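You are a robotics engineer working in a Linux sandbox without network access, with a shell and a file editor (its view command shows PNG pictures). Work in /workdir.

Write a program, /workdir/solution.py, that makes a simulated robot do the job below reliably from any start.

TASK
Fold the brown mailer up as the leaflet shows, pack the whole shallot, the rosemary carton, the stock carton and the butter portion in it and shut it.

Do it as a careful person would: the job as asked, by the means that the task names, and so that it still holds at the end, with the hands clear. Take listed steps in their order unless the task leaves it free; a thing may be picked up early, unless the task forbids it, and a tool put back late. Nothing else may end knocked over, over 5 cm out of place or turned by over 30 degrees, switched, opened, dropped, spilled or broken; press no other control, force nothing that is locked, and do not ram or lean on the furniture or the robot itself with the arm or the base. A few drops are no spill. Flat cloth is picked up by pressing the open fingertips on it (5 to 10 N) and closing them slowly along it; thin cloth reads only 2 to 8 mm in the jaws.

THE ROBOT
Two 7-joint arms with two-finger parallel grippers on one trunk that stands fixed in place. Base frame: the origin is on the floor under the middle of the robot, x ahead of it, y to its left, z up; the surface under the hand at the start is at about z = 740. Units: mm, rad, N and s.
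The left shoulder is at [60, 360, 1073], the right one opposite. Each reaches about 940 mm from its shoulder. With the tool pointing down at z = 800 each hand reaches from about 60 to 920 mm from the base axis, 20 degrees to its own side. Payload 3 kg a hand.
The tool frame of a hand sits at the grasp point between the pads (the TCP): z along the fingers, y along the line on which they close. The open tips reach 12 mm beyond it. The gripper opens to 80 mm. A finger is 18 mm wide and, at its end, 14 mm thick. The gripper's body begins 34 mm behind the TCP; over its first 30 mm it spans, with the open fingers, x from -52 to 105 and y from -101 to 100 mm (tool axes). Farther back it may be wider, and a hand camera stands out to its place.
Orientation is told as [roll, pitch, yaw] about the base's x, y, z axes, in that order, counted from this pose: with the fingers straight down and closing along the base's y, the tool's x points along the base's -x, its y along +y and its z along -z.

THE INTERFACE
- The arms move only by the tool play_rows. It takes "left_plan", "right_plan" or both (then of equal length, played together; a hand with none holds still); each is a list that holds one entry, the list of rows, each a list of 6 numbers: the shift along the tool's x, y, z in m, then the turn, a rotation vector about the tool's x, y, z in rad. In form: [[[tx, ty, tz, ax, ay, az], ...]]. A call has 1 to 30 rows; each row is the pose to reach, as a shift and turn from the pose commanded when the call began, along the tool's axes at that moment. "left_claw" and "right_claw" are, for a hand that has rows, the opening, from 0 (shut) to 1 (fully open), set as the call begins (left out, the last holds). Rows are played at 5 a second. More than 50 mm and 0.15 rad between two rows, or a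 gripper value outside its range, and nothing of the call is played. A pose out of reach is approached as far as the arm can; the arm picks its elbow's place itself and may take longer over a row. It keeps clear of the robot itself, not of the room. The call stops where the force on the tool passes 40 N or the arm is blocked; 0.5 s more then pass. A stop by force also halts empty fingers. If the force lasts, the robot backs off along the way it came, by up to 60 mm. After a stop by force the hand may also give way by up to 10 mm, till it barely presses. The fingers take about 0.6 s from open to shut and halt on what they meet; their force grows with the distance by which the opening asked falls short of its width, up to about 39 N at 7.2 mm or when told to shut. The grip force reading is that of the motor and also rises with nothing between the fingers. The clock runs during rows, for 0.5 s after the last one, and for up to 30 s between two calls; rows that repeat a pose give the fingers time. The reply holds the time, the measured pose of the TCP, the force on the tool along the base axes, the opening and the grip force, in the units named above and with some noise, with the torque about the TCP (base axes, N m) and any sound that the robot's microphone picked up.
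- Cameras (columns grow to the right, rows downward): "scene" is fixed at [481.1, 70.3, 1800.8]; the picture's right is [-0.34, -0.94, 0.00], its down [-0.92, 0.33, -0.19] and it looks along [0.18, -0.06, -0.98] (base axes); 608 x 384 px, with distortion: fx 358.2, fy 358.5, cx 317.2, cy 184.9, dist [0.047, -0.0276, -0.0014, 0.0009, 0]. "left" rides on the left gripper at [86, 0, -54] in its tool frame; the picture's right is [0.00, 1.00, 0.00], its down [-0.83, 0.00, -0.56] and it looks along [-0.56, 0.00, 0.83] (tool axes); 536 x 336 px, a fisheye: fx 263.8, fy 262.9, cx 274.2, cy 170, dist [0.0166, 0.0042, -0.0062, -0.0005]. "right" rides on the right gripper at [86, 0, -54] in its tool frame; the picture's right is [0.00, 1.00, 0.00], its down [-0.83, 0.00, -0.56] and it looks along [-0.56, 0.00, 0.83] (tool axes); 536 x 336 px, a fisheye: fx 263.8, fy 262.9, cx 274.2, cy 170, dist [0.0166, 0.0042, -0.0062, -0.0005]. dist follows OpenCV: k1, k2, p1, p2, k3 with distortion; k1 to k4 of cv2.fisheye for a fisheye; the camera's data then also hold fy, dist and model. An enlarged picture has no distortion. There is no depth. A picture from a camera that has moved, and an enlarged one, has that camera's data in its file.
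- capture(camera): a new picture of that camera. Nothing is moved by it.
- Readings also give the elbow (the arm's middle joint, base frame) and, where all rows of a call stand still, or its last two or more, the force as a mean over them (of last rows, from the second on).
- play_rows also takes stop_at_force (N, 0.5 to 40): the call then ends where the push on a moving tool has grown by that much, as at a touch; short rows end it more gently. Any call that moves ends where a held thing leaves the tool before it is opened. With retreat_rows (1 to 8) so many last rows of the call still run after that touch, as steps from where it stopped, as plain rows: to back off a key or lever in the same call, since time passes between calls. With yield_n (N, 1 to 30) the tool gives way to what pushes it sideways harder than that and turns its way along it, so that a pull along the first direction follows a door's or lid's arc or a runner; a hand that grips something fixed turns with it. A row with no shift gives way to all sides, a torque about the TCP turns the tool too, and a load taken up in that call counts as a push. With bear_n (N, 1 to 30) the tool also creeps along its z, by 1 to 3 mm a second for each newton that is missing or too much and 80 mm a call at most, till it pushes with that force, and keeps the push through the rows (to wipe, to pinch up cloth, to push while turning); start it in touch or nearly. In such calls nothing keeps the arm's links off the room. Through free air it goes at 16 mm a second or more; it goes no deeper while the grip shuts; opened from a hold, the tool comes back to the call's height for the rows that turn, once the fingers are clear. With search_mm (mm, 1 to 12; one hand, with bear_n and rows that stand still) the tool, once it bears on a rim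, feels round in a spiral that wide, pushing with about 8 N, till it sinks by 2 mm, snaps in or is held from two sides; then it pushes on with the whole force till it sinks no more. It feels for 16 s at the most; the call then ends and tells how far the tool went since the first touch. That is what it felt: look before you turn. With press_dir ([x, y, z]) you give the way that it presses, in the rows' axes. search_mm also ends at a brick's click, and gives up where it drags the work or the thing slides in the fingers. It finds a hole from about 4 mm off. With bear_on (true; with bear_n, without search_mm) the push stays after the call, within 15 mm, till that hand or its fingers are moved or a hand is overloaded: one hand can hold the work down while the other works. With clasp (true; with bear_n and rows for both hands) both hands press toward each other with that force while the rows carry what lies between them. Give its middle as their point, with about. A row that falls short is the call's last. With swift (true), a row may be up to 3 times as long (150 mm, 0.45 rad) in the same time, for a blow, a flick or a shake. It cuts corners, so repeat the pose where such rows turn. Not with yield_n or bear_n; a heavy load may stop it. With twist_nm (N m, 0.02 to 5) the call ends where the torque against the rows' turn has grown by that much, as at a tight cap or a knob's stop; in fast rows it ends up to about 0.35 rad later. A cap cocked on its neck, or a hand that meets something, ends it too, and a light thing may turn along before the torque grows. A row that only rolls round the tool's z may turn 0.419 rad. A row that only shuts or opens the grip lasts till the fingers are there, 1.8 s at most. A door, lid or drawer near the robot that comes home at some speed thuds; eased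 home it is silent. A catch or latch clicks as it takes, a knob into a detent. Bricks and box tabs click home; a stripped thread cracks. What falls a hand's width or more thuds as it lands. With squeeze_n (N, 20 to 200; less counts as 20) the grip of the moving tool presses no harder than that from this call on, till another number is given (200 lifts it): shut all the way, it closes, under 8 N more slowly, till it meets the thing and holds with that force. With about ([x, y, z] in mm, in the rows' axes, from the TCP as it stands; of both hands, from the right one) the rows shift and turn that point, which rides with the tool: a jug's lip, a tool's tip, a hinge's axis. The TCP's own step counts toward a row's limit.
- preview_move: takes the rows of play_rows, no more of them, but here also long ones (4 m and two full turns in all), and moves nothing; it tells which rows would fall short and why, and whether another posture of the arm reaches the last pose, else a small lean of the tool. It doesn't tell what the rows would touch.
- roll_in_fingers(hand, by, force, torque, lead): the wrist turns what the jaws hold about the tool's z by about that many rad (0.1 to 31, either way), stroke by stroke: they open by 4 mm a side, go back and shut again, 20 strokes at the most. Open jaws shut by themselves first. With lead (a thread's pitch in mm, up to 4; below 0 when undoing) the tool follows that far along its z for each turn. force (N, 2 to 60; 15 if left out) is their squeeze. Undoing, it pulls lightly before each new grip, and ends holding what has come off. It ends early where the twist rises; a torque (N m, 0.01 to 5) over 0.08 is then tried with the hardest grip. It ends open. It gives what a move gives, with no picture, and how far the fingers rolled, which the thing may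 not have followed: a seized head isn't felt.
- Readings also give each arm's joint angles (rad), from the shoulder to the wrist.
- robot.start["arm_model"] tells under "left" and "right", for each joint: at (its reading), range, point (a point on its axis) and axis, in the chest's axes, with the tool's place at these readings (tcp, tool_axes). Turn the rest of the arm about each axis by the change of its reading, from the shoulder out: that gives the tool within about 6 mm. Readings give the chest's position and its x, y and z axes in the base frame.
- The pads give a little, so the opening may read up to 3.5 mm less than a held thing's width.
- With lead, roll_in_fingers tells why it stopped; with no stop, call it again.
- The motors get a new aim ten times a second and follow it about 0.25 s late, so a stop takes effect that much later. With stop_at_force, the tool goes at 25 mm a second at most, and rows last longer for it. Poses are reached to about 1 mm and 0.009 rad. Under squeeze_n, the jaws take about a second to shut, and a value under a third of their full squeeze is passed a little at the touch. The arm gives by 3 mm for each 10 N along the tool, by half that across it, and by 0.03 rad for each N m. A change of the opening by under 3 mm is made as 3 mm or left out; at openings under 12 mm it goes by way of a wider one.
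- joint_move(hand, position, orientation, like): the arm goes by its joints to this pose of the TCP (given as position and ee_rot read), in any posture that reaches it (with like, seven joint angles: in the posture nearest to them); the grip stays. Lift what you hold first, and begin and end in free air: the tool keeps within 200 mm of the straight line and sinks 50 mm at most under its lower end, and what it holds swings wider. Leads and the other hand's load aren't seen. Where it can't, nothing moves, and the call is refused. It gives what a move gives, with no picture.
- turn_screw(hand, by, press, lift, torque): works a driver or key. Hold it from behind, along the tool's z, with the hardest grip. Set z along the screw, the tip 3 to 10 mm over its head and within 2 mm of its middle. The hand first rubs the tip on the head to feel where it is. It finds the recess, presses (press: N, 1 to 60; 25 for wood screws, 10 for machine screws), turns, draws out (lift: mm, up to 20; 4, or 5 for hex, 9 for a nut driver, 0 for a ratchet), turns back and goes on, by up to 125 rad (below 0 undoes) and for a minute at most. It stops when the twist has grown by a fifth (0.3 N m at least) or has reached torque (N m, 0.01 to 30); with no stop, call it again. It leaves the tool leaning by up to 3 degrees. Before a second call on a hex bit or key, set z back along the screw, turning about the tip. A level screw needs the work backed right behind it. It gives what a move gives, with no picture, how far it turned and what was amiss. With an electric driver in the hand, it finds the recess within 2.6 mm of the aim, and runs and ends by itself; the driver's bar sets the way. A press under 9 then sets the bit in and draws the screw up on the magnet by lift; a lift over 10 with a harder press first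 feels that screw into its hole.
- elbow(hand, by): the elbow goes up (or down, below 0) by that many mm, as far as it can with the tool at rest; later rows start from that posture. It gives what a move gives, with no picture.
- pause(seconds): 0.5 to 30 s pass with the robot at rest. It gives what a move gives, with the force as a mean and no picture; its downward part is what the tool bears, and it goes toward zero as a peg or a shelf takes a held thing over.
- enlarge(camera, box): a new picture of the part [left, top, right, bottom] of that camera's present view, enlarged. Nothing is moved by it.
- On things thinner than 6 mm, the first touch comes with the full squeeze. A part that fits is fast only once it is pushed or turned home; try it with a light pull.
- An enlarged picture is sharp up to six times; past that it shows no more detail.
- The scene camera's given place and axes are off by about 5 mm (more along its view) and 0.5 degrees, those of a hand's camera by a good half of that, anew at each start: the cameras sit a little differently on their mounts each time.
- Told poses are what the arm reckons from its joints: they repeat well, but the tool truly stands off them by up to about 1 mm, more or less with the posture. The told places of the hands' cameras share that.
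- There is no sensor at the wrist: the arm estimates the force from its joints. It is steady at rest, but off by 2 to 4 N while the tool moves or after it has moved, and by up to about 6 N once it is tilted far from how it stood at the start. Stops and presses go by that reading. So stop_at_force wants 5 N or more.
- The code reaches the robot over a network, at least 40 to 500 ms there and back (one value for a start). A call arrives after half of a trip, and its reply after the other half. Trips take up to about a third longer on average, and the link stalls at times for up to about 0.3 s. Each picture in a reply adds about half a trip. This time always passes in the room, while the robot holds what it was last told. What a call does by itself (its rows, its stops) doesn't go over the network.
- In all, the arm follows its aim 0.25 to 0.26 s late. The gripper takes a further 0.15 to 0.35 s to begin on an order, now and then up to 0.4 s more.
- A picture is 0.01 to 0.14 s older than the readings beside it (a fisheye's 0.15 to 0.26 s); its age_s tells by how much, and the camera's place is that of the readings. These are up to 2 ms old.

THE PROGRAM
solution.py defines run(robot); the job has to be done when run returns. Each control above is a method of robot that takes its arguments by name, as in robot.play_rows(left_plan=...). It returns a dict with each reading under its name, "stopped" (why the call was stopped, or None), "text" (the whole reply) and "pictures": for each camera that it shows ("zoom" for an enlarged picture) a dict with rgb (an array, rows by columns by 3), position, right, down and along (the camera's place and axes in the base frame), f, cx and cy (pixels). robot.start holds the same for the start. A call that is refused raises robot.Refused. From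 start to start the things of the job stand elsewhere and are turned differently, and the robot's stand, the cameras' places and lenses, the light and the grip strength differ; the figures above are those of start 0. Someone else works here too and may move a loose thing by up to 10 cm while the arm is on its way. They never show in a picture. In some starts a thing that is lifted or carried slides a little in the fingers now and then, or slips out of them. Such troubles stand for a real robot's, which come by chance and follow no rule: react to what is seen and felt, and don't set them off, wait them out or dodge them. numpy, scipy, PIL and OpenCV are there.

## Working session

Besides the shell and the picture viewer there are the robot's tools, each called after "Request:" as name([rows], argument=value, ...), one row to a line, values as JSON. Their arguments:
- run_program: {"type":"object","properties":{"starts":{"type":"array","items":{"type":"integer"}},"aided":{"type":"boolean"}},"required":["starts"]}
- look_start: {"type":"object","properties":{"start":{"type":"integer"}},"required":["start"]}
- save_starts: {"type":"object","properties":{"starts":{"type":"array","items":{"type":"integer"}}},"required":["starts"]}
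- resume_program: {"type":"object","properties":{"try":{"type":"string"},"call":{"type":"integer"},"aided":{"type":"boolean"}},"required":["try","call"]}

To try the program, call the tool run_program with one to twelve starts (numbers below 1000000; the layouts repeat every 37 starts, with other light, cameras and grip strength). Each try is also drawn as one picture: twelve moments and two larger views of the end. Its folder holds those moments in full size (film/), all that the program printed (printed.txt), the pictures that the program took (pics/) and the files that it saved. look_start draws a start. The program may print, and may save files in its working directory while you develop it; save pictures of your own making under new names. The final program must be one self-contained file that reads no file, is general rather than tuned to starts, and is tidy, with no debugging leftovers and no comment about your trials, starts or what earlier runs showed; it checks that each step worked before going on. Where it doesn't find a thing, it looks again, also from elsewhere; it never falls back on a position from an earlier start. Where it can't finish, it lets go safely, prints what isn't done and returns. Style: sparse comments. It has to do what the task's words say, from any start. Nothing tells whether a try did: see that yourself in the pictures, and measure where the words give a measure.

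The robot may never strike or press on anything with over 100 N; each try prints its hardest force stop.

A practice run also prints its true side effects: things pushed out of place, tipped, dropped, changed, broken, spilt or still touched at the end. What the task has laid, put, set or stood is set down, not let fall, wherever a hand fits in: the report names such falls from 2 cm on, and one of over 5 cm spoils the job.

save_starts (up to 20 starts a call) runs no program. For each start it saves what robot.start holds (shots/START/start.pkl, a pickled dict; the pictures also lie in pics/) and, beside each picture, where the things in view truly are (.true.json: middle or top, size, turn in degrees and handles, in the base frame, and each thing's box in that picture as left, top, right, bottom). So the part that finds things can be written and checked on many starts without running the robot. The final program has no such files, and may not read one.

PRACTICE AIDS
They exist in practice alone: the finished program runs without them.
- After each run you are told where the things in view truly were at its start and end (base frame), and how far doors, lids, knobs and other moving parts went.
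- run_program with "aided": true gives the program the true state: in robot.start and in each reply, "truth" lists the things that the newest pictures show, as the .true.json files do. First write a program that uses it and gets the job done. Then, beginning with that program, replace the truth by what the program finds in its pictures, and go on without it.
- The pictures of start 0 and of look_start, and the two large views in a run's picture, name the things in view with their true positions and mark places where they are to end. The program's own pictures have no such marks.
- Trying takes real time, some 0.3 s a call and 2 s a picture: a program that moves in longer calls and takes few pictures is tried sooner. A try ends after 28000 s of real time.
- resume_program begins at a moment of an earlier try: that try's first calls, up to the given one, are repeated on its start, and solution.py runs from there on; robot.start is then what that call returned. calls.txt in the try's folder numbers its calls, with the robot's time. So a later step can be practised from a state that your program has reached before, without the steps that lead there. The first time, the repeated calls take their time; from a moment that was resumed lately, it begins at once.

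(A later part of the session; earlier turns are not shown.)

```bash
cd /workdir && wc -l src/*.py dev/*.py && cat src/a_geom.py && cat src/c_arms.py
```

```text
   202 src/a_geom.py
   320 src/b_vision.py
   255 src/c_arms.py
   124 src/d_poses.py
   124 src/e_plan.py
   657 src/f_job.py
    79 dev/aid.py
    37 dev/box.py
    37 dev/clr.py
    25 dev/col.py
    15 dev/e1.py
    24 dev/e2.py
    21 dev/e3.py
    19 dev/e4.py
    13 dev/gapm.py
    33 dev/kin.py
    67 dev/lib.py
     9 dev/m.py
   106 dev/mock.py
    14 dev/montage.py
     3 dev/off.py
    15 dev/pics.py
    70 dev/s1.py
    50 dev/s2.py
    92 dev/s3.py
    72 dev/s4.py
    46 dev/s5.py
    27 dev/s6.py
    10 dev/t1.py
     7 dev/tr.py
    27 dev/util.py
     9 dev/v1.py
    20 dev/v2.py
    18 dev/v3.py
    14 dev/v4.py
    32 dev/vt.py
  2693 total
"""Fold the mailer, pack the four groceries and shut it."""
import re

import cv2
import numpy as np
from numpy.linalg import inv, norm
from scipy.spatial.transform import Rotation

TABLE = 740.0
CARD = 3.2
SIDE = {'left': 1, 'right': -1}
OTHER = {'left': 'right', 'right': 'left'}
DOWN = np.diag([-1.0, 1.0, -1.0])


class Failed(Exception):
    """A step could not be completed."""


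# Geometry: millimetres and degrees, poses as 4 x 4 matrices.

def cos(a):
    return np.cos(np.radians(a))


def sin(a):
    return np.sin(np.radians(a))


def wrap(a, period=360):
    return (a + period / 2) % period - period / 2


def turn(x=0.0, y=0.0, z=0.0):
    return cv2.Rodrigues(np.radians([float(x), float(y), float(z)]))[0]


def turn_of(R):
    return Rotation.from_matrix(R).as_rotvec(degrees=True)


def pose(p, R=None):
    T = np.eye(4)
    T[:3, 3] = p
    if R is not None:
        T[:3, :3] = R
    return T


def axes(x, z):
    z = np.asarray(z, float) / norm(z)
    x = np.asarray(x, float) - z * np.dot(x, z)
    x /= norm(x)
    return np.c_[x, np.cross(z, x), z]


def moved(T, points):
    return np.asarray(points, float) @ T[:3, :3].T + T[:3, 3]


def on_table(x, y, yaw=0.0):
    return pose([x, y, TABLE], turn(z=yaw))


def yaw_of(T):
    return np.degrees(np.arctan2(T[1, 0], T[0, 0]))


def above(x, y, height, yaw=0.0, pitch=0.0):
    return pose([x, y, TABLE + height], turn(z=yaw) @ turn(y=pitch) @ DOWN)


def up(T, d):
    return pose([0, 0, d]) @ T


def back(T, d):
    return T @ pose([0, 0, -d])


def apart(A, B):
    return norm(A[:3, 3] - B[:3, 3]), norm(turn_of(A[:3, :3].T @ B[:3, :3]))


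def blend(A, B, t):
    R = A[:3, :3] @ turn(*turn_of(A[:3, :3].T @ B[:3, :3]) * t)
    return pose(A[:3, 3] + (B[:3, 3] - A[:3, 3]) * t, R)


def steps(keys, n):
    """n even steps from each key to the next, without the first key."""
    keys = np.asarray(keys, float)
    return [a + (b - a) * t for a, b in zip(keys, keys[1:]) for t in np.arange(1, n + 1) / n]


def grid(*ranges):
    return np.stack(np.meshgrid(*ranges, indexing='ij'), -1).reshape(-1, len(ranges)).astype(float)


def rectangle(u0, u1, v0, v1):
    return [(u0, v0), (u1, v0), (u1, v1), (u0, v1)]


def depth_in(outline, points):
    """How far each point lies inside a convex outline (negative outside)."""
    a = np.asarray(outline, float)
    e = np.roll(a, -1, 0) - a
    d = np.asarray(points)[:, None, :2] - a
    cross = (e[:, 0] * d[..., 1] - e[:, 1] * d[..., 0]) / norm(e, axis=1)
    return np.maximum(cross.min(1), (-cross).min(1))


# The mailer's frame: origin under the middle of its floor, u to the right, v toward the lid.
# Side s is -1 (left) or 1 (right). A crease is given by a point on it and its outward normal.

def crease(u, v, nu, nv, angle):
    p = np.array([u, v, CARD / 2])
    R = turn(nv * angle, -nu * angle)
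    return pose(p - R @ p, R)


def panel_table():
    ear = [(105, 72), (169, 72), (169, 114), (145, 127), (105, 130)]
    wing = [(97, 133.5), (107, 136), (124.5, 150), (140, 172.5), (150.3, 191), (150.3, 240.5), (97, 259.3)]
    flap = [(-92, 266.6), (92, 266.6), (92, 305), (86, 317), (72, 323), (-72, 323), (-86, 317), (-92, 305)]
    table = {
        'floor': (None, (0, 0, 0, 0), rectangle(-108.2, 108.2, -69, 69)),
        'front': ('floor', (0, -69, 0, -1), rectangle(-105, 105, -132, -69)),
        'back': ('floor', (0, 69, 0, 1), rectangle(-105, 105, 69, 132.2)),
        'lid': ('back', (0, 132.2, 0, 1), rectangle(-97, 97, 132.2, 266.6)),
        'flap': ('lid', (0, 266.6, 0, 1), flap)}
    for s in (-1, 1):
        for name, parent, u, outline in (
                ('front ear', 'front', 105, [(u, -v) for u, v in ear]),
                ('back ear', 'back', 105, ear),
                ('wing', 'lid', 97, wing),
                ('outer', 'floor', 108.2, rectangle(108.2, 171.3, -70, 70)),
                ('top', ('outer', s), 171.3, rectangle(171.3, 178, -66.5, 66.5)),
                ('inner', ('top', s), 178, [(178, -66), (239, -63), (239, 63), (178, 66)])):
            table[name, s] = parent, (s * u, 0, s, 0), [(s * a, b) for a, b in outline]
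    return table


PANELS = panel_table()


def fold(name, angle):
    return crease(*PANELS[name][1], angle)


class Shape:
    """Flat slabs, sampled along their rims and over their faces. The state holds x, y, yaw and angles."""

    def __init__(self, outlines, thickness, spacing):
        self.thickness = thickness
        self.rims, self.faces = [], []
        for outline in outlines:
            a = np.asarray(outline, float)
            rim = [p + (q - p) * (k + 0.5) / n
                   for p, q in zip(a, np.roll(a, -1, 0))
                   for n in [max(1, round(norm(q - p) / spacing))] for k in range(n)]
            self.rims.append(np.c_[rim, np.zeros(len(rim))])
            cells = grid(*[np.arange(lo + spacing, hi, 2 * spacing) for lo, hi in zip(a.min(0), a.max(0))])
            cells = cells[depth_in(a, cells) > 0] if len(cells) else cells
            self.faces.append(np.c_[cells, np.full(len(cells), thickness / 2)])
        ends = np.cumsum([0] + [len(rim) for rim in self.rims])
        self.spans = [np.arange(a, b) for a, b in zip(ends, ends[1:])]
        self.next = np.concatenate([np.roll(span, -1) for span in self.spans])
        self.prior = np.concatenate([np.roll(span, 1) for span in self.spans])

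    def frames(self, state):
        return [up(frame_of(state), state.get('rise', 0))]

    def rim(self, state):
        """The lower and the upper rim points, 2 x n x 3."""
        frames = self.frames(state)
        return np.array([np.concatenate([moved(T, rim + [0, 0, z]) for T, rim in zip(frames, self.rims)])
                         for z in (0, self.thickness)])

    def face(self, state):
        return np.concatenate([moved(T, face) for T, face in zip(self.frames(state), self.faces)])


class Blank(Shape):
    def frames(self, state):
        placed = {None: frame_of(state)}
        for name, (parent, _, _) in PANELS.items():
            placed[name] = placed[parent] @ fold(name, state[name]) if state.get(name) else placed[parent]
        return [placed[name] for name in PANELS]


def frame_of(state):
    return on_table(state['x'], state['y'], state['yaw'])


def placed_at(state, M):
    return {**state, 'x': M[0, 3], 'y': M[1, 3], 'yaw': yaw_of(M)}


MAILER = Blank([outline for _, _, outline in PANELS.values()], CARD, 7)

GOODS = {'butter': (75, 38, 22), 'rosemary': (120, 45, 22), 'stock': (88, 34, 22), 'shallot': (54, 34, 31)}


# The arms. A hand's attitude is split into a lean and a yaw, so that wide turns avoid the wrist's stop.

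def split(T, side):
    Q = T[:3, :3] @ DOWN
    axis = np.array([-Q[1, 2], Q[0, 2], 0.0])
    lean = axis * np.degrees(np.arctan2(norm(axis), Q[2, 2])) / max(norm(axis), 1e-9)
    return np.r_[T[:3, 3], lean[:2], wrap(yaw_of(turn(*-lean) @ Q) + 90 * side) - 90 * side]


def join(x):
    return pose(x[:3], turn(x[3], x[4]) @ turn(z=x[5]) @ DOWN)


def rows_needed(A, B, side, speed, spin):
    distance, angle = apart(A, B)
    if angle >= 45:
        change = split(B, side) - split(A, side)
        angle = norm(change[3:5]) + abs(change[5])
    return max(1, int(np.ceil(max(distance / speed, angle / spin) - 1e-6)))


def between(A, B, side, n):
    if apart(A, B)[1] < 45:
        return [blend(A, B, t) for t in np.arange(1, n + 1) / n]
    return [join(x) for x in steps([split(A, side), split(B, side)], n)]


def block(x0, x1, y0, y1, z0, z1, step):
    return grid(*[np.linspace(a, b, max(2, round((b - a) / step) + 1)) for a, b in ((x0, x1), (y0, y1), (z0, z1))])


def fingers(opening):
    x, share, z = grid(np.linspace(-9, 9, 5), (0, 0.5, 1), np.linspace(-25, 12, 10)).T
    y = opening / 2 + share * (13.5 + 0.66 * np.maximum(-6 - z, 0))
    return np.r_[np.c_[x, y, z], np.c_[x, -y, z]]


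BODY = np.r_[block(-24, 24, -103, 103, -112, -34, 16), block(-52, -28, -16, 16, -85, -44, 16),
             block(73, 115, -21, 21, -87, -45, 14), block(-45, 45, -45, 45, -260, -112, 30)]


class Arm:
    """The kinematics of one arm. Its swivel is how far the elbow leans outward."""

    def __init__(self, start, name):
        model = start['arm_model'][name]
        self.side = SIDE[name]
        self.zero, self.range = np.degrees(model['at']), np.degrees(model['range'])
        self.range[3, 0] += 15
        self.points = np.array(model['point'], float)
        self.axes = model['axis'] / norm(model['axis'], axis=1, keepdims=True)
        self.chest = pose(start['chest position'], np.transpose(start['chest axes']))
        self.tool = pose(model['tcp'], axes(model['tool_axes'][0], model['tool_axes'][2]))

    def forward(self, q):
        """The tool's pose, and each joint's point and axis."""
        X, points, directions = self.chest, [], []
        for p, axis, angle in zip(self.points, self.axes, q - self.zero):
            points.append(moved(X, p))
            directions.append(X[:3, :3] @ axis)
            R = turn(*axis * angle)
            X = X @ pose(p - R @ p, R)
        return X @ self.tool, np.array(points), np.array(directions)

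    def solve(self, T, q, swivel=None):
        """The joint angles nearest to q that reach T, regardless of their limits; NaN if there are none."""
        for _ in range(25 if np.isfinite(q).all() else 0):
            X, points, directions = self.forward(q)
            miss = np.r_[(T[:3, 3] - X[:3, 3]) / 300, np.radians(turn_of(T[:3, :3] @ X[:3, :3].T))]
            J = np.r_[np.cross(directions, X[:3, 3] - points).T / 300, directions.T]
            if swivel is not None:
                miss = np.r_[miss, -self.side * sin(swivel) - directions[3, 2]]
                J = np.r_[J, [np.r_[np.cross(directions[:3], directions[3])[:, 2], np.zeros(4)]]]
            if np.abs(miss).max() < 3e-3:
                return q
            change = np.degrees(J.T @ np.linalg.solve(J @ J.T + 1e-4 * np.eye(len(miss)), miss))
            q = q + change / max(1, np.abs(change).max() / 17)
        return np.full(7, np.nan)

    def posture(self, T, swivel):
        q = np.array([0, 15, 0, 110, 0, 55, -45.0])
        home = self.forward(q)[0]
        for share in (0.3, 0.6, 1):
            q = self.solve(home, q, swivel * share)
        start, goal = split(home, self.side), split(T, self.side)
        for x in steps([start, np.r_[goal[:5], start[5]]], 5):
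            q = self.solve(join(x), q, swivel)
        if swivel < 40 and abs(q[2]) > 90:
            q[:3] = wrap(q[0] + 180), -q[1], wrap(q[2] + 180)
        middle = self.range[6].mean()
        q[6] = middle + wrap(q[6] + (goal[5] - start[5]) * self.side - middle)
        return self.solve(T, q, swivel)

    def route(self, poses, q):
        """The joint angles at each of the poses, passing from one to the next in rows."""
        found, last = [], poses[0]
        for T in poses:
            for X in between(last, T, self.side, rows_needed(last, T, self.side, 90, 20)):
                q = self.solve(X, q)
            found.append(q)
            last = T
        return np.array(found)

    def slack(self, route):
        """The least angle left to any joint's limit or to a locked wrist."""
        q = np.reshape(route, (-1, 7))
        wrist = np.hypot(q[:, 5], np.abs(q[:, 4]) - 90) - 10
        return np.nan_to_num(np.c_[q - self.range[:, 0], self.range[:, 1] - q, wrist].min(), nan=-99)

    def bones(self, q):
        """Points along the forearm, and along the wrist and the hand."""
        X, points, _ = self.forward(q)
        hand = np.r_[np.linspace([0, 0, -230], [0, 0, -20], 7), np.linspace([0, -70, -73], [0, 70, -73], 5)]
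        return np.linspace(points[3], points[4], 10), moved(X, np.r_[hand, [[70, 0, -66]]])


def arm_gap(first, second):
    """The room to spare between each forearm and the other arm."""
    def distance(a, b):
        return norm(a[:, None] - b, axis=2).min()
    return min(distance(first[0], second[0]) - 230, distance(first[0], second[1]) - 150,
               distance(second[0], first[1]) - 150)


class Rig:
    """The robot with its latest readings."""

    def __init__(self, robot):
        self.robot = robot
        self.readings = dict(robot.start)
        self.clicks = 0
        self.left, self.right = Hand(self, 'left'), Hand(self, 'right')
        self.left.other, self.right.other = self.right, self.left

    def call(self, control, **arguments):
        try:
            reply = getattr(self.robot, control)(**arguments)
        except self.robot.Refused as refusal:
            raise Failed(f'{control} was refused: {refusal}') from refusal
        self.readings.update(reply)
        self.clicks += ' '.join(re.findall('heard:.*', reply['text'])).count('click')
        return reply

    def pause(self, seconds):
        self.call('pause', seconds=seconds)

    def move(self, paths, speed=45, spin=8, opening=None, hold=0, **options):
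        """Takes hands through their poses together, by speed (mm) and spin (degrees) a row. Tells of a touch."""
        paths = {hand: np.reshape(path, (-1, 4, 4)) for hand, path in paths.items()}
        rows = {hand: [hand.aim] for hand in paths}
        for k in range(max(map(len, paths.values()))):
            goals = {hand: path[min(k, len(path) - 1)] for hand, path in paths.items()}
            n = max(rows_needed(rows[hand][-1], goal, hand.side, speed, spin) for hand, goal in goals.items())
            for hand, goal in goals.items():
                rows[hand] += between(rows[hand][-1], goal, hand.side, n)
        rows = {hand: poses[1:] + poses[-1:] * hold for hand, poses in rows.items()}
        claws = {} if opening is None else {f'{hand.name}_claw': min(opening / 80, 1.0) for hand in paths}
        while any(rows.values()):
            played = self.play({hand: poses[:30] for hand, poses in rows.items()}, {**options, **claws})
            if played is None:
                return True
            rows, claws = {hand: poses[played:] for hand, poses in rows.items()}, {}
        return False

    def play(self, plans, options):
        """Plays one call and tells how many rows are done; None after a touch that was asked for."""
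        for hand, poses in plans.items():
            offsets = inv(hand.aim) @ np.array(poses)
            rows = np.c_[offsets[:, :3, 3] / 1000, np.radians(turn_of(offsets[:, :3, :3]))]
            options[f'{hand.name}_plan'] = [rows.tolist()]
        reply = self.call('play_rows', **options)
        short = 'out of reach' in reply['text']
        if not reply['stopped'] and not short:
            for hand, poses in plans.items():
                hand.aim = poses[-1]
            return len(poses)
        overloaded = 'passed its limit' in reply['text']
        for hand in (self.left, self.right) if overloaded else plans:
            hand.aim, hand.adrift = hand.at(), True
        if 'held thing left' in reply['text']:
            if not any(hand.holds for hand in plans):
                return int(re.search(r'stopped in row (\d+)', reply['text']).group(1))
        elif 'stop_at_force' in options and not short and not overloaded:
            return None
        raise Failed(reply['stopped'] or 'a pose is out of reach')


class Hand:
    def __init__(self, rig, name):
        self.rig, self.name, self.side = rig, name, SIDE[name]
        self.arm = Arm(rig.robot.start, name)
        self.aim, self.adrift = self.at(), False
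        self.holds = None

    def read(self, what):
        return np.array(self.rig.readings[f'{self.name}_{what}'])

    def at(self):
        return pose(self.read('position'), Rotation.from_euler('xyz', self.read('ee_rot')).as_matrix() @ DOWN)

    def width(self):
        return float(self.read('grip_width'))

    def joints(self):
        return np.degrees(self.read('joint angles'))

    def move(self, path, **options):
        return self.rig.move({self: path}, **options)

    def grip(self, opening, rows=4, **options):
        self.move(self.aim, opening=opening, hold=rows - 1, **options)

    def travel(self, T, swivel, opening=None):
        """Goes through free air and arrives with the elbow at that swivel."""
        goal = self.arm.posture(T, swivel)
        if self.arm.slack(goal) < 0:
            raise Failed('a pose is out of reach')
        route = self.arm.route([self.aim] + between(self.aim, T, self.side, 4), self.joints())
        if self.adrift or self.arm.slack(route) < 5 or np.abs(route[-1] - goal).max() > 15:
            self.swing(T, goal)
        self.move(T, opening=opening, hold=1)

    def swing(self, T, goal, splits=2):
        """Moves by the joints, in parts if the tool would stray from the straight line."""
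        halfway = (self.joints() + goal) / 2
        middle, line = self.arm.forward(halfway)[0], (self.aim[:3, 3] + T[:3, 3]) / 2
        if not splits or norm(middle[:3, 3] - line) < 70 and middle[2, 3] > line[2] - 25:
            try:
                reply = self.rig.call(
                    'joint_move', hand=self.name, position=T[:3, 3].tolist(), like=np.radians(goal).tolist(),
                    orientation=Rotation.from_matrix(T[:3, :3] @ DOWN).as_euler('xyz').tolist())
            except Failed:
                if not splits:
                    raise
            else:
                self.aim, self.adrift = (self.at(), True) if reply['stopped'] else (T, False)
                if reply['stopped']:
                    raise Failed(reply['stopped'])
                return
        middle[:3, 3] = line + [0, 0, 15]
        solved = self.arm.solve(middle, halfway)
        self.swing(middle, solved if np.isfinite(solved).all() else halfway, splits - 1)
        self.swing(T, goal, splits - 1)

    def feel(self, T, direction, depth):
        """Pushes on from T until something holds the tool back. Tells how far past T that is."""
        lag = (self.aim[:3, 3] - self.at()[:3, 3]) @ direction
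        for reach in depth + np.arange(4) * 1.5:
            self.move(pose(reach * direction) @ T, speed=2, hold=2)
            gone = (self.at()[:3, 3] - T[:3, 3]) @ direction
            if reach - gone - lag > 0.9:
                return gone
        raise Failed('nothing was felt where it was seen')
```

```bash
cd /workdir && cat src/b_vision.py
```

```text
# Vision. Colours are told relative to the table's: warmth is log(R / B), green and light likewise.

def ramp(x, lo, hi):
    return np.clip((x - lo) / (hi - lo), 0, 1)


COLOURS = {
    'table': lambda w, g, l: (w < 0.17) & (np.abs(g) < 0.1),
    'card': lambda w, g, l: (w > 0.55) & (w < 1.05) & (g > -0.035) & (g < 0.11),
    'shallot': lambda w, g, l: (w > 0.7) & (g < -0.035),
    'rosemary': lambda w, g, l: (w < 0.7) & (g > 0.13),
    'stock': lambda w, g, l: (w > 0.8) & (g > 0.15),
    'butter': lambda w, g, l: (w > 0.25) & (w < 0.55) & (np.abs(g - 0.02) < 0.06) & (l > -0.35)}


class Camera:
    """What is learnt about one camera: the error of its mount and the table's colour in it."""

    def __init__(self, name):
        self.name = name
        self.error = np.zeros(6)
        self.tint = None


class View:
    def __init__(self, camera, picture):
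        self.camera, self.picture = camera, picture
        self.told = pose(picture['position'], np.c_[picture['right'], picture['down'], picture['along']])
        self.rgb = cv2.GaussianBlur(picture['rgb'].astype(np.float32), (0, 0), 0.7) + 2
        r, g, b = np.log(self.rgb).transpose(2, 0, 1)
        colour = np.dstack([r - b, g - (r + b) / 2, (r + g + b) / 3])
        cloth = self.read(colour, grid(range(350, 760, 8), range(-480, 480, 8), [TABLE]))
        cloth = cloth[np.isfinite(cloth[:, 0]) & (cloth[:, 2] > 3.3)]
        if camera.tint is None:
            camera.tint = np.median(cloth[cloth[:, 0] <= np.percentile(cloth[:, 0], 45)], 0)
        plain = cloth[np.abs(cloth[:, 0] - camera.tint[0]) < 0.1, 2]
        light = np.median(plain) if len(plain) > 50 else camera.tint[2]
        self.colour = (colour - [*camera.tint[:2], light]).transpose(2, 0, 1)
        self.bright = colour[..., 2] > 2.7
        self.masks = {}

    def place(self, error=None):
        error = self.camera.error if error is None else error
        return self.told @ pose(error[:3], turn(*error[3:]))

    def project(self, points, error=None):
        c = self.picture
        x, y, z = np.moveaxis(moved(inv(self.place(error)), points), -1, 0)
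        if c.get('model') == 'fisheye':
            r = np.hypot(x, y) + 1e-9
            angle = np.minimum(np.arctan2(r, z), 1.6)
            scale = angle * np.polyval(np.r_[c['dist'][::-1], 1], angle ** 2) / r
            u, v = x * scale, y * scale
        else:
            u, v = x / np.maximum(z, 1), y / np.maximum(z, 1)
            if c.get('dist') is not None:
                k1, k2, p1, p2, k3 = c['dist']
                r2 = np.minimum(u * u + v * v, 2)
                scale = np.polyval([k3, k2, k1, 1], r2)
                u, v = (u * scale + 2 * p1 * u * v + p2 * (r2 + 2 * u * u),
                        v * scale + 2 * p2 * u * v + p1 * (r2 + 2 * v * v))
        return np.stack([c['f'] * u + c['cx'], c.get('fy', c['f']) * v + c['cy']], -1)

    def read(self, image, points):
        return pixels(image, self.project(points))

    def mask(self, *kinds):
        if kinds not in self.masks:
            shown = np.any([COLOURS[kind](*self.colour) for kind in kinds], 0) & self.bright
            self.masks[kinds] = shown.astype(np.float32)
        return self.masks[kinds]

    def shows(self, points, *kinds):
        return self.read(self.mask(*kinds), points) > 0.5


def pixels(image, uv):
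    """Interpolated image values; NaN outside the picture."""
    flat = np.clip(uv.reshape(-1, 2), -9, 9999).astype(np.float32)
    padded = np.r_[flat, np.zeros((-len(flat) % 1024 or 1024, 2), np.float32)].reshape(-1, 1024, 2)
    values = cv2.remap(image.astype(np.float32, copy=False), padded, None, cv2.INTER_LINEAR, borderValue=[np.nan] * 4)
    return values.reshape(-1, *image.shape[2:])[:len(flat)].reshape(*uv.shape[:-1], *image.shape[2:])


def silhouette(shape, view, uv):
    cover = np.zeros(view.rgb.shape[:2], np.uint8)
    corners = np.round(np.clip(uv, -3000, 3000) * 8).astype(np.int32)
    for span in shape.spans:
        for mix in (0, 0.5, 1):
            outline = corners[0, span] + np.round(mix * (corners[1, span] - corners[0, span])).astype(np.int32)
            cv2.fillPoly(cover, [outline], 1, shift=3)
    return cover


def find_edges(shape, state, view, kind, reach):
    """Pairs outline points of the shape with the nearest step from its colour to the ground's."""
    rim = shape.rim(state)
    uv = view.project(rim)
    middle = uv.mean(0)
    normal = (middle[shape.next] - middle[shape.prior])[:, ::-1] * [1, -1]
    normal /= norm(normal, axis=1, keepdims=True) + 1e-9
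    for span in shape.spans:
        normal[span] *= np.sign(((middle[span] - middle[span].mean(0)) * normal[span]).sum(1, keepdims=True))
    level = ((uv[1] - uv[0]) * normal).sum(1) > 0
    outer = np.where(level[:, None], uv[1], uv[0])
    cover = silhouette(shape, view, uv)
    index = np.flatnonzero((pixels(cover, outer + 3 * normal) < 0.1) & (pixels(cover, outer + 6 * normal) < 0.1))
    if not len(index):
        return index, np.zeros(0), np.zeros((0, 2)), np.zeros((0, 2)), 0
    outer, normal, level = outer[index], normal[index], level[index].astype(int)
    per_mm = view.picture['f'] / norm(rim[0, index] - view.told[:3, 3], axis=1)
    limit = np.maximum(2.0, reach * per_mm)
    t = np.arange(-np.ceil(limit.max()) - 5, np.ceil(limit.max()) + 5.1, 0.5)
    line = outer[:, None] + t[:, None] * normal[:, None]
    own = view.mask(kind) if kind == 'card' else closed(view.mask(kind))
    ground = view.mask('table') if kind == 'card' else view.mask('table', 'card') * (1 - own)
    inside, outside = np.nan_to_num(pixels(own, line)), np.nan_to_num(pixels(ground, line))
    before = np.mean([np.roll(inside, k, 1) for k in (3, 5, 7)], 0)
    after = np.mean([np.roll(outside, -k, 1) for k in (4, 6, 8)], 0)
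    step = (before > 0.6) & (after > 0.6) & (np.abs(t) <= limit[:, None])
    step &= np.roll(outside, -2, 1) + np.roll(inside, 1, 1) > 0.5
    nearest = np.where(step, np.abs(t), 1e9).argmin(1)
    found = step[np.arange(len(index)), nearest]
    wrong = (inside[:, (t > 2) & (t < 5)].mean(1) > 0.7) | (outside[:, (t < -2) & (t > -5)].mean(1) > 0.7)
    window = np.clip(nearest[:, None] + np.arange(-9, 10), 0, len(t) - 1)
    around = np.take_along_axis(line, window[..., None], 1)
    if kind == 'card':
        rgb = np.nan_to_num(pixels(view.rgb, around))
        excess = rgb[..., 0] - np.exp(view.camera.tint[0]) * rgb[..., 2]
        low, high = excess[:, -3:].mean(1, keepdims=True), excess[:, :3].mean(1, keepdims=True)
        share = np.clip((excess - low) / np.maximum(high - low, 1), 0, 1)
    else:
        share = (np.take_along_axis(inside, window, 1) + 1 - np.take_along_axis(outside, window, 1)) / 2
    offset = t[nearest] - 4.75 + 0.5 * share.sum(1)
    seen = outer + offset[:, None] * normal
    return index[found], level[found], normal[found], seen[found], int((wrong & ~found).sum())


def closed(mask):
    return cv2.morphologyEx(mask, cv2.MORPH_CLOSE, cv2.getStructuringElement(cv2.MORPH_ELLIPSE, (9, 9)))


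def fit(shape, state, doubt, views, kind='card', reaches=(25, 15, 8, 4, 2.5), calibrate=False):
    """Fits the entries of the state named in doubt (their prior spreads) to the outlines seen.

    Returns the new state, the spread left in each entry, and the share and number of outline points that agree.
    """
    keys = list(doubt)
    cameras = list({view.camera.name: view.camera for view in views}.values()) if calibrate else []
    spread = np.array([doubt[key] for key in keys], float)
    for camera in cameras:
        spread = np.r_[spread, np.repeat([3, 0.3], 3) * (1.7 if camera.name == 'scene' else 1)]
    start = np.r_[[state.get(key, 0.0) for key in keys], np.zeros(6 * len(cameras))]
    x = np.concatenate([start[:len(keys)]] + [camera.error for camera in cameras])

    def state_of(values):
        return {**state, **dict(zip(keys, values))}

    for reach in reaches:
        pairs = [find_edges(shape, state_of(x), view, kind, reach) for view in views]
        rims = [shape.rim(state_of(x))] + [shape.rim(state_of(x + 0.1 * e)) for e in np.eye(len(x))[:len(keys)]]
        rows, misses, weights = [], [], []
        for view, (index, level, normal, seen, _) in zip(views, pairs):
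            def miss(rim, error=None):
                return ((view.project(rim[level, index], error) - seen) * normal).sum(1) * mm
            if len(index):
                mm = norm(rims[0][0, index] - view.told[:3, 3], axis=1) / view.picture['f']
                now = miss(rims[0])
                J = np.zeros((len(index), len(x)))
                J[:, :len(keys)] = np.array([miss(rim) - now for rim in rims[1:]]).T / 0.1
                if calibrate:
                    k = len(keys) + 6 * cameras.index(view.camera)
                    J[:, k:k + 6] = np.array([miss(rims[0], view.camera.error + 0.02 * e) - now
                                              for e in np.eye(6)]).T / 0.02
                rows.append(J)
                misses.append(now)
                weights.append(0.25 / (0.5 + (0.6 * mm) ** 2))
        if not rows:
            return state, dict(doubt), 0.0, 0
        J, now, weight = np.concatenate(rows), np.concatenate(misses), np.concatenate(weights)
        change = np.zeros(len(x))
        for _ in range(4):
            w = weight / (1 + ((now + J @ change) / (0.35 * reach)) ** 2)
            H = J.T @ (w[:, None] * J) + np.diag(spread ** -2.0)
            change = -np.linalg.solve(H, J.T @ (w * now) + (x - start) / spread ** 2)
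        x = x + change
        for k, camera in enumerate(cameras):
            camera.error = x[len(keys) + 6 * k:][:6]
    agree = len(now)
    return state_of(x), dict(zip(keys, np.sqrt(np.diag(inv(H))))), agree / (agree + sum(p[4] for p in pairs)), agree


def search(shape, state, views, kind, radius, step, yaws):
    """The place near the given one where the shape covers the most of its colour and the least table."""
    body = moved(inv(frame_of(state)), shape.face(state))
    body = body[::max(1, len(body) // 150)]
    span = np.arange(-radius - norm(body, axis=1).max() - 2 * step, radius + norm(body, axis=1).max() + 2 * step, step)
    shifts = grid(*[np.arange(-(radius // step), radius // step + 1)] * 2).astype(int)
    heights, layer = np.unique(np.round(body[:, 2] / 12) * 12 + shape.thickness / 2, return_inverse=True)
    cells = grid(heights + TABLE, span + state['x'], span + state['y'])[:, [1, 2, 0]]
    votes = sum(np.nan_to_num(view.read(view.mask(kind) - view.mask('table'), cells)) for view in views)
    votes = votes.reshape(len(heights), len(span), len(span))
    best = -np.inf, state
    for yaw in state['yaw'] + np.asarray(yaws):
        cell = np.round((body @ turn(z=yaw).T - span[0])[:, :2] / step).astype(int)
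        score = votes[layer, cell[:, 0] + shifts[:, :1], cell[:, 1] + shifts[:, 1:]].sum(1)
        score -= 1e-3 * norm(shifts, axis=1)
        dx, dy = shifts[score.argmax()] * step
        if score.max() > best[0]:
            best = score.max(), {**state, 'x': state['x'] + dx, 'y': state['y'] + dy, 'yaw': yaw}
    return best[1]


def scan(state, key, angles, views):
    """The crease angle at which the mailer's outline explains the pictures best; ties go to the expected one."""
    scores = np.zeros(len(angles))
    for k, angle in enumerate(angles):
        rim = MAILER.rim({**state, key: angle})
        for view in views:
            mm = norm(rim.mean((0, 1)) - view.told[:3, 3]) / view.picture['f']
            cover = silhouette(MAILER, view, view.project(rim)) > 0
            scores[k] += (view.mask('card')[cover].sum() - view.mask('table')[cover].sum()) * mm ** 2
    return angles[np.argmax(scores - 4 * np.abs(np.asarray(angles) - state.get(key, 0)))]


def find_item(name, views, x=550, y=0, radius=700):
    """The best-fitting place of a grocery, lying on its face or on its side, or None."""
    length, width, height = GOODS[name]
    xs, ys = (np.arange(max(lo, c - radius), min(hi, c + radius), 4.0) for c, lo, hi in ((x, 130, 960), (y, -720, 720)))
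    cells = grid(xs, ys, [TABLE + 0.7 * height])
    spots = []
    for view in views:
        shown = np.nan_to_num(view.read(closed(view.mask(name)), cells)) > 0.5
        _, _, stats, centres = cv2.connectedComponentsWithStats(shown.reshape(len(xs), len(ys)).astype(np.uint8))
        for area, (j, i) in zip(stats[1:, 4] * 16 / (length * width), centres[1:]):
            if 0.3 < area < 2.6:
                spots.append((abs(np.log(area / 1.1)), np.array([xs[0] + 4 * i, ys[0] + 4 * j])))
    found, tried = [], []
    for _, spot in sorted(spots, key=lambda entry: entry[0]):
        if len(tried) < 8 and all(norm(spot - other) > 25 for other in tried):
            tried.append(spot)
            for size in [(length, width, height)] + [(length, height, width)] * (name != 'shallot'):
                found.append(fit_item(name, size, views, *spot))
    best = max(found, key=lambda item: item['score'], default=None)
    return best if best and best['score'] > 0.3 else None


def fit_item(name, size, views, x, y, rise=0):
    length, width, height = size
    state = {'x': x, 'y': y, 'yaw': 0.0, 'size': size, 'rise': rise}
    if name == 'shallot':
        shape = Shape([[(25 * cos(a), 16.5 * sin(a)) for a in range(0, 360, 15)]], 10, 3)
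        state['rise'] += 10.5
    else:
        shape = Shape([rectangle(-length / 2, length / 2, -width / 2, width / 2)], height, 4)
    state = search(shape, state, views, name, 21, 3, range(0, 180, 8))
    state, _, share, count = fit(shape, state, {'x': 10, 'y': 10, 'yaw': 15}, views, name, (10, 6, 4, 3))
    face = shape.face(state)
    seen = [(np.nan_to_num(view.read(view.mask(name), face)).mean(), len(find_edges(shape, state, view, name, 3)[0]))
            for view in views]
    filled = sum(fill * n for fill, n in seen) / max(count, 1)
    return {**state, 'score': share ** 2 * ramp(filled, 0.2, 0.55) * min(1, count / (0.55 * len(shape.next)))}


class Room:
    """A map of the table: where it is bare, and how high the things on it stand."""
    CELL = 6.0

    def __init__(self, views, mailer, items):
        self.xs, self.ys = np.arange(100, 1100, self.CELL), np.arange(-760, 760, self.CELL)
        cells = grid(self.xs, self.ys, [TABLE])
        open_to = [np.maximum(view.mask('table') * (view.colour[2] > -0.9),
                              cv2.dilate(silhouette(MAILER, view, view.project(MAILER.rim(mailer))), np.ones((5, 5))))
                   for view in views]
        hidden, self.height = np.ones(len(cells), bool), np.zeros(len(cells))
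        for z in range(0, 130, 16):
            for view, image in zip(views, open_to):
                hidden[hidden] = ~(view.read(image, cells[hidden] + [0, 0, z]) > 0.7)
            self.height[hidden] = z + 16
        self.height = self.height.reshape(len(self.xs), len(self.ys))
        for item in items:
            self.height[self.draw([footprint(item, 12)])] = 0
        taken = cv2.morphologyEx((self.height > 0).astype(np.uint8), cv2.MORPH_OPEN, np.ones((2, 2)))
        middle = np.abs(self.ys) < 400
        edge = np.median(self.xs[(taken[:, middle] == 0).argmax(0)])
        self.bare = (taken == 0) & (self.xs > edge + 12)[:, None]
        self.height[(taken == 0) | (self.xs < edge + 24)[:, None]] = 0
        # Leaflets are wide and lean back.
        far = ((self.height > 0) & (self.xs > edge + 420)[:, None]).astype(np.uint8)
        blobs = cv2.connectedComponents(far)[1]
        behind = np.isin(blobs, blobs[cv2.morphologyEx(far, cv2.MORPH_OPEN, np.ones((15, 25))) > 0])
        self.height[behind] = (20 + 1.4 * self.CELL * np.cumsum(behind, 0))[behind]
        self.depth = self.xs[behind[:, np.abs(self.ys) < 260].any(1)].min(initial=self.xs[-1])

    def cells(self, points):
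        index = np.round((np.asarray(points)[:, :2] - [self.xs[0], self.ys[0]]) / self.CELL).astype(int)
        return np.clip(index, 0, [len(self.xs) - 1, len(self.ys) - 1])

    def draw(self, outlines):
        image = np.zeros((len(self.xs), len(self.ys)), np.uint8)
        for outline in outlines:
            cv2.fillConvexPoly(image, self.cells(outline)[:, ::-1].astype(np.int32), 1)
        return image > 0

    def relief(self, items=()):
        height = self.height.copy()
        for item in items:
            height[self.draw([footprint(item)])] = item['size'][2] + 4
        return cv2.dilate(height, np.ones((3, 3)))

    def clashes(self, relief, points):
        height = relief[tuple(self.cells(points).T)]
        return int(((height > 0) & (points[:, 2] - TABLE < height + 4)).sum())


def footprint(item, margin=0):
    a, b = item['size'][0] / 2 + margin, item['size'][1] / 2 + margin
    return moved(frame_of(item), [(u, v, 0) for u, v in rectangle(-a, a, -b, b)])
```

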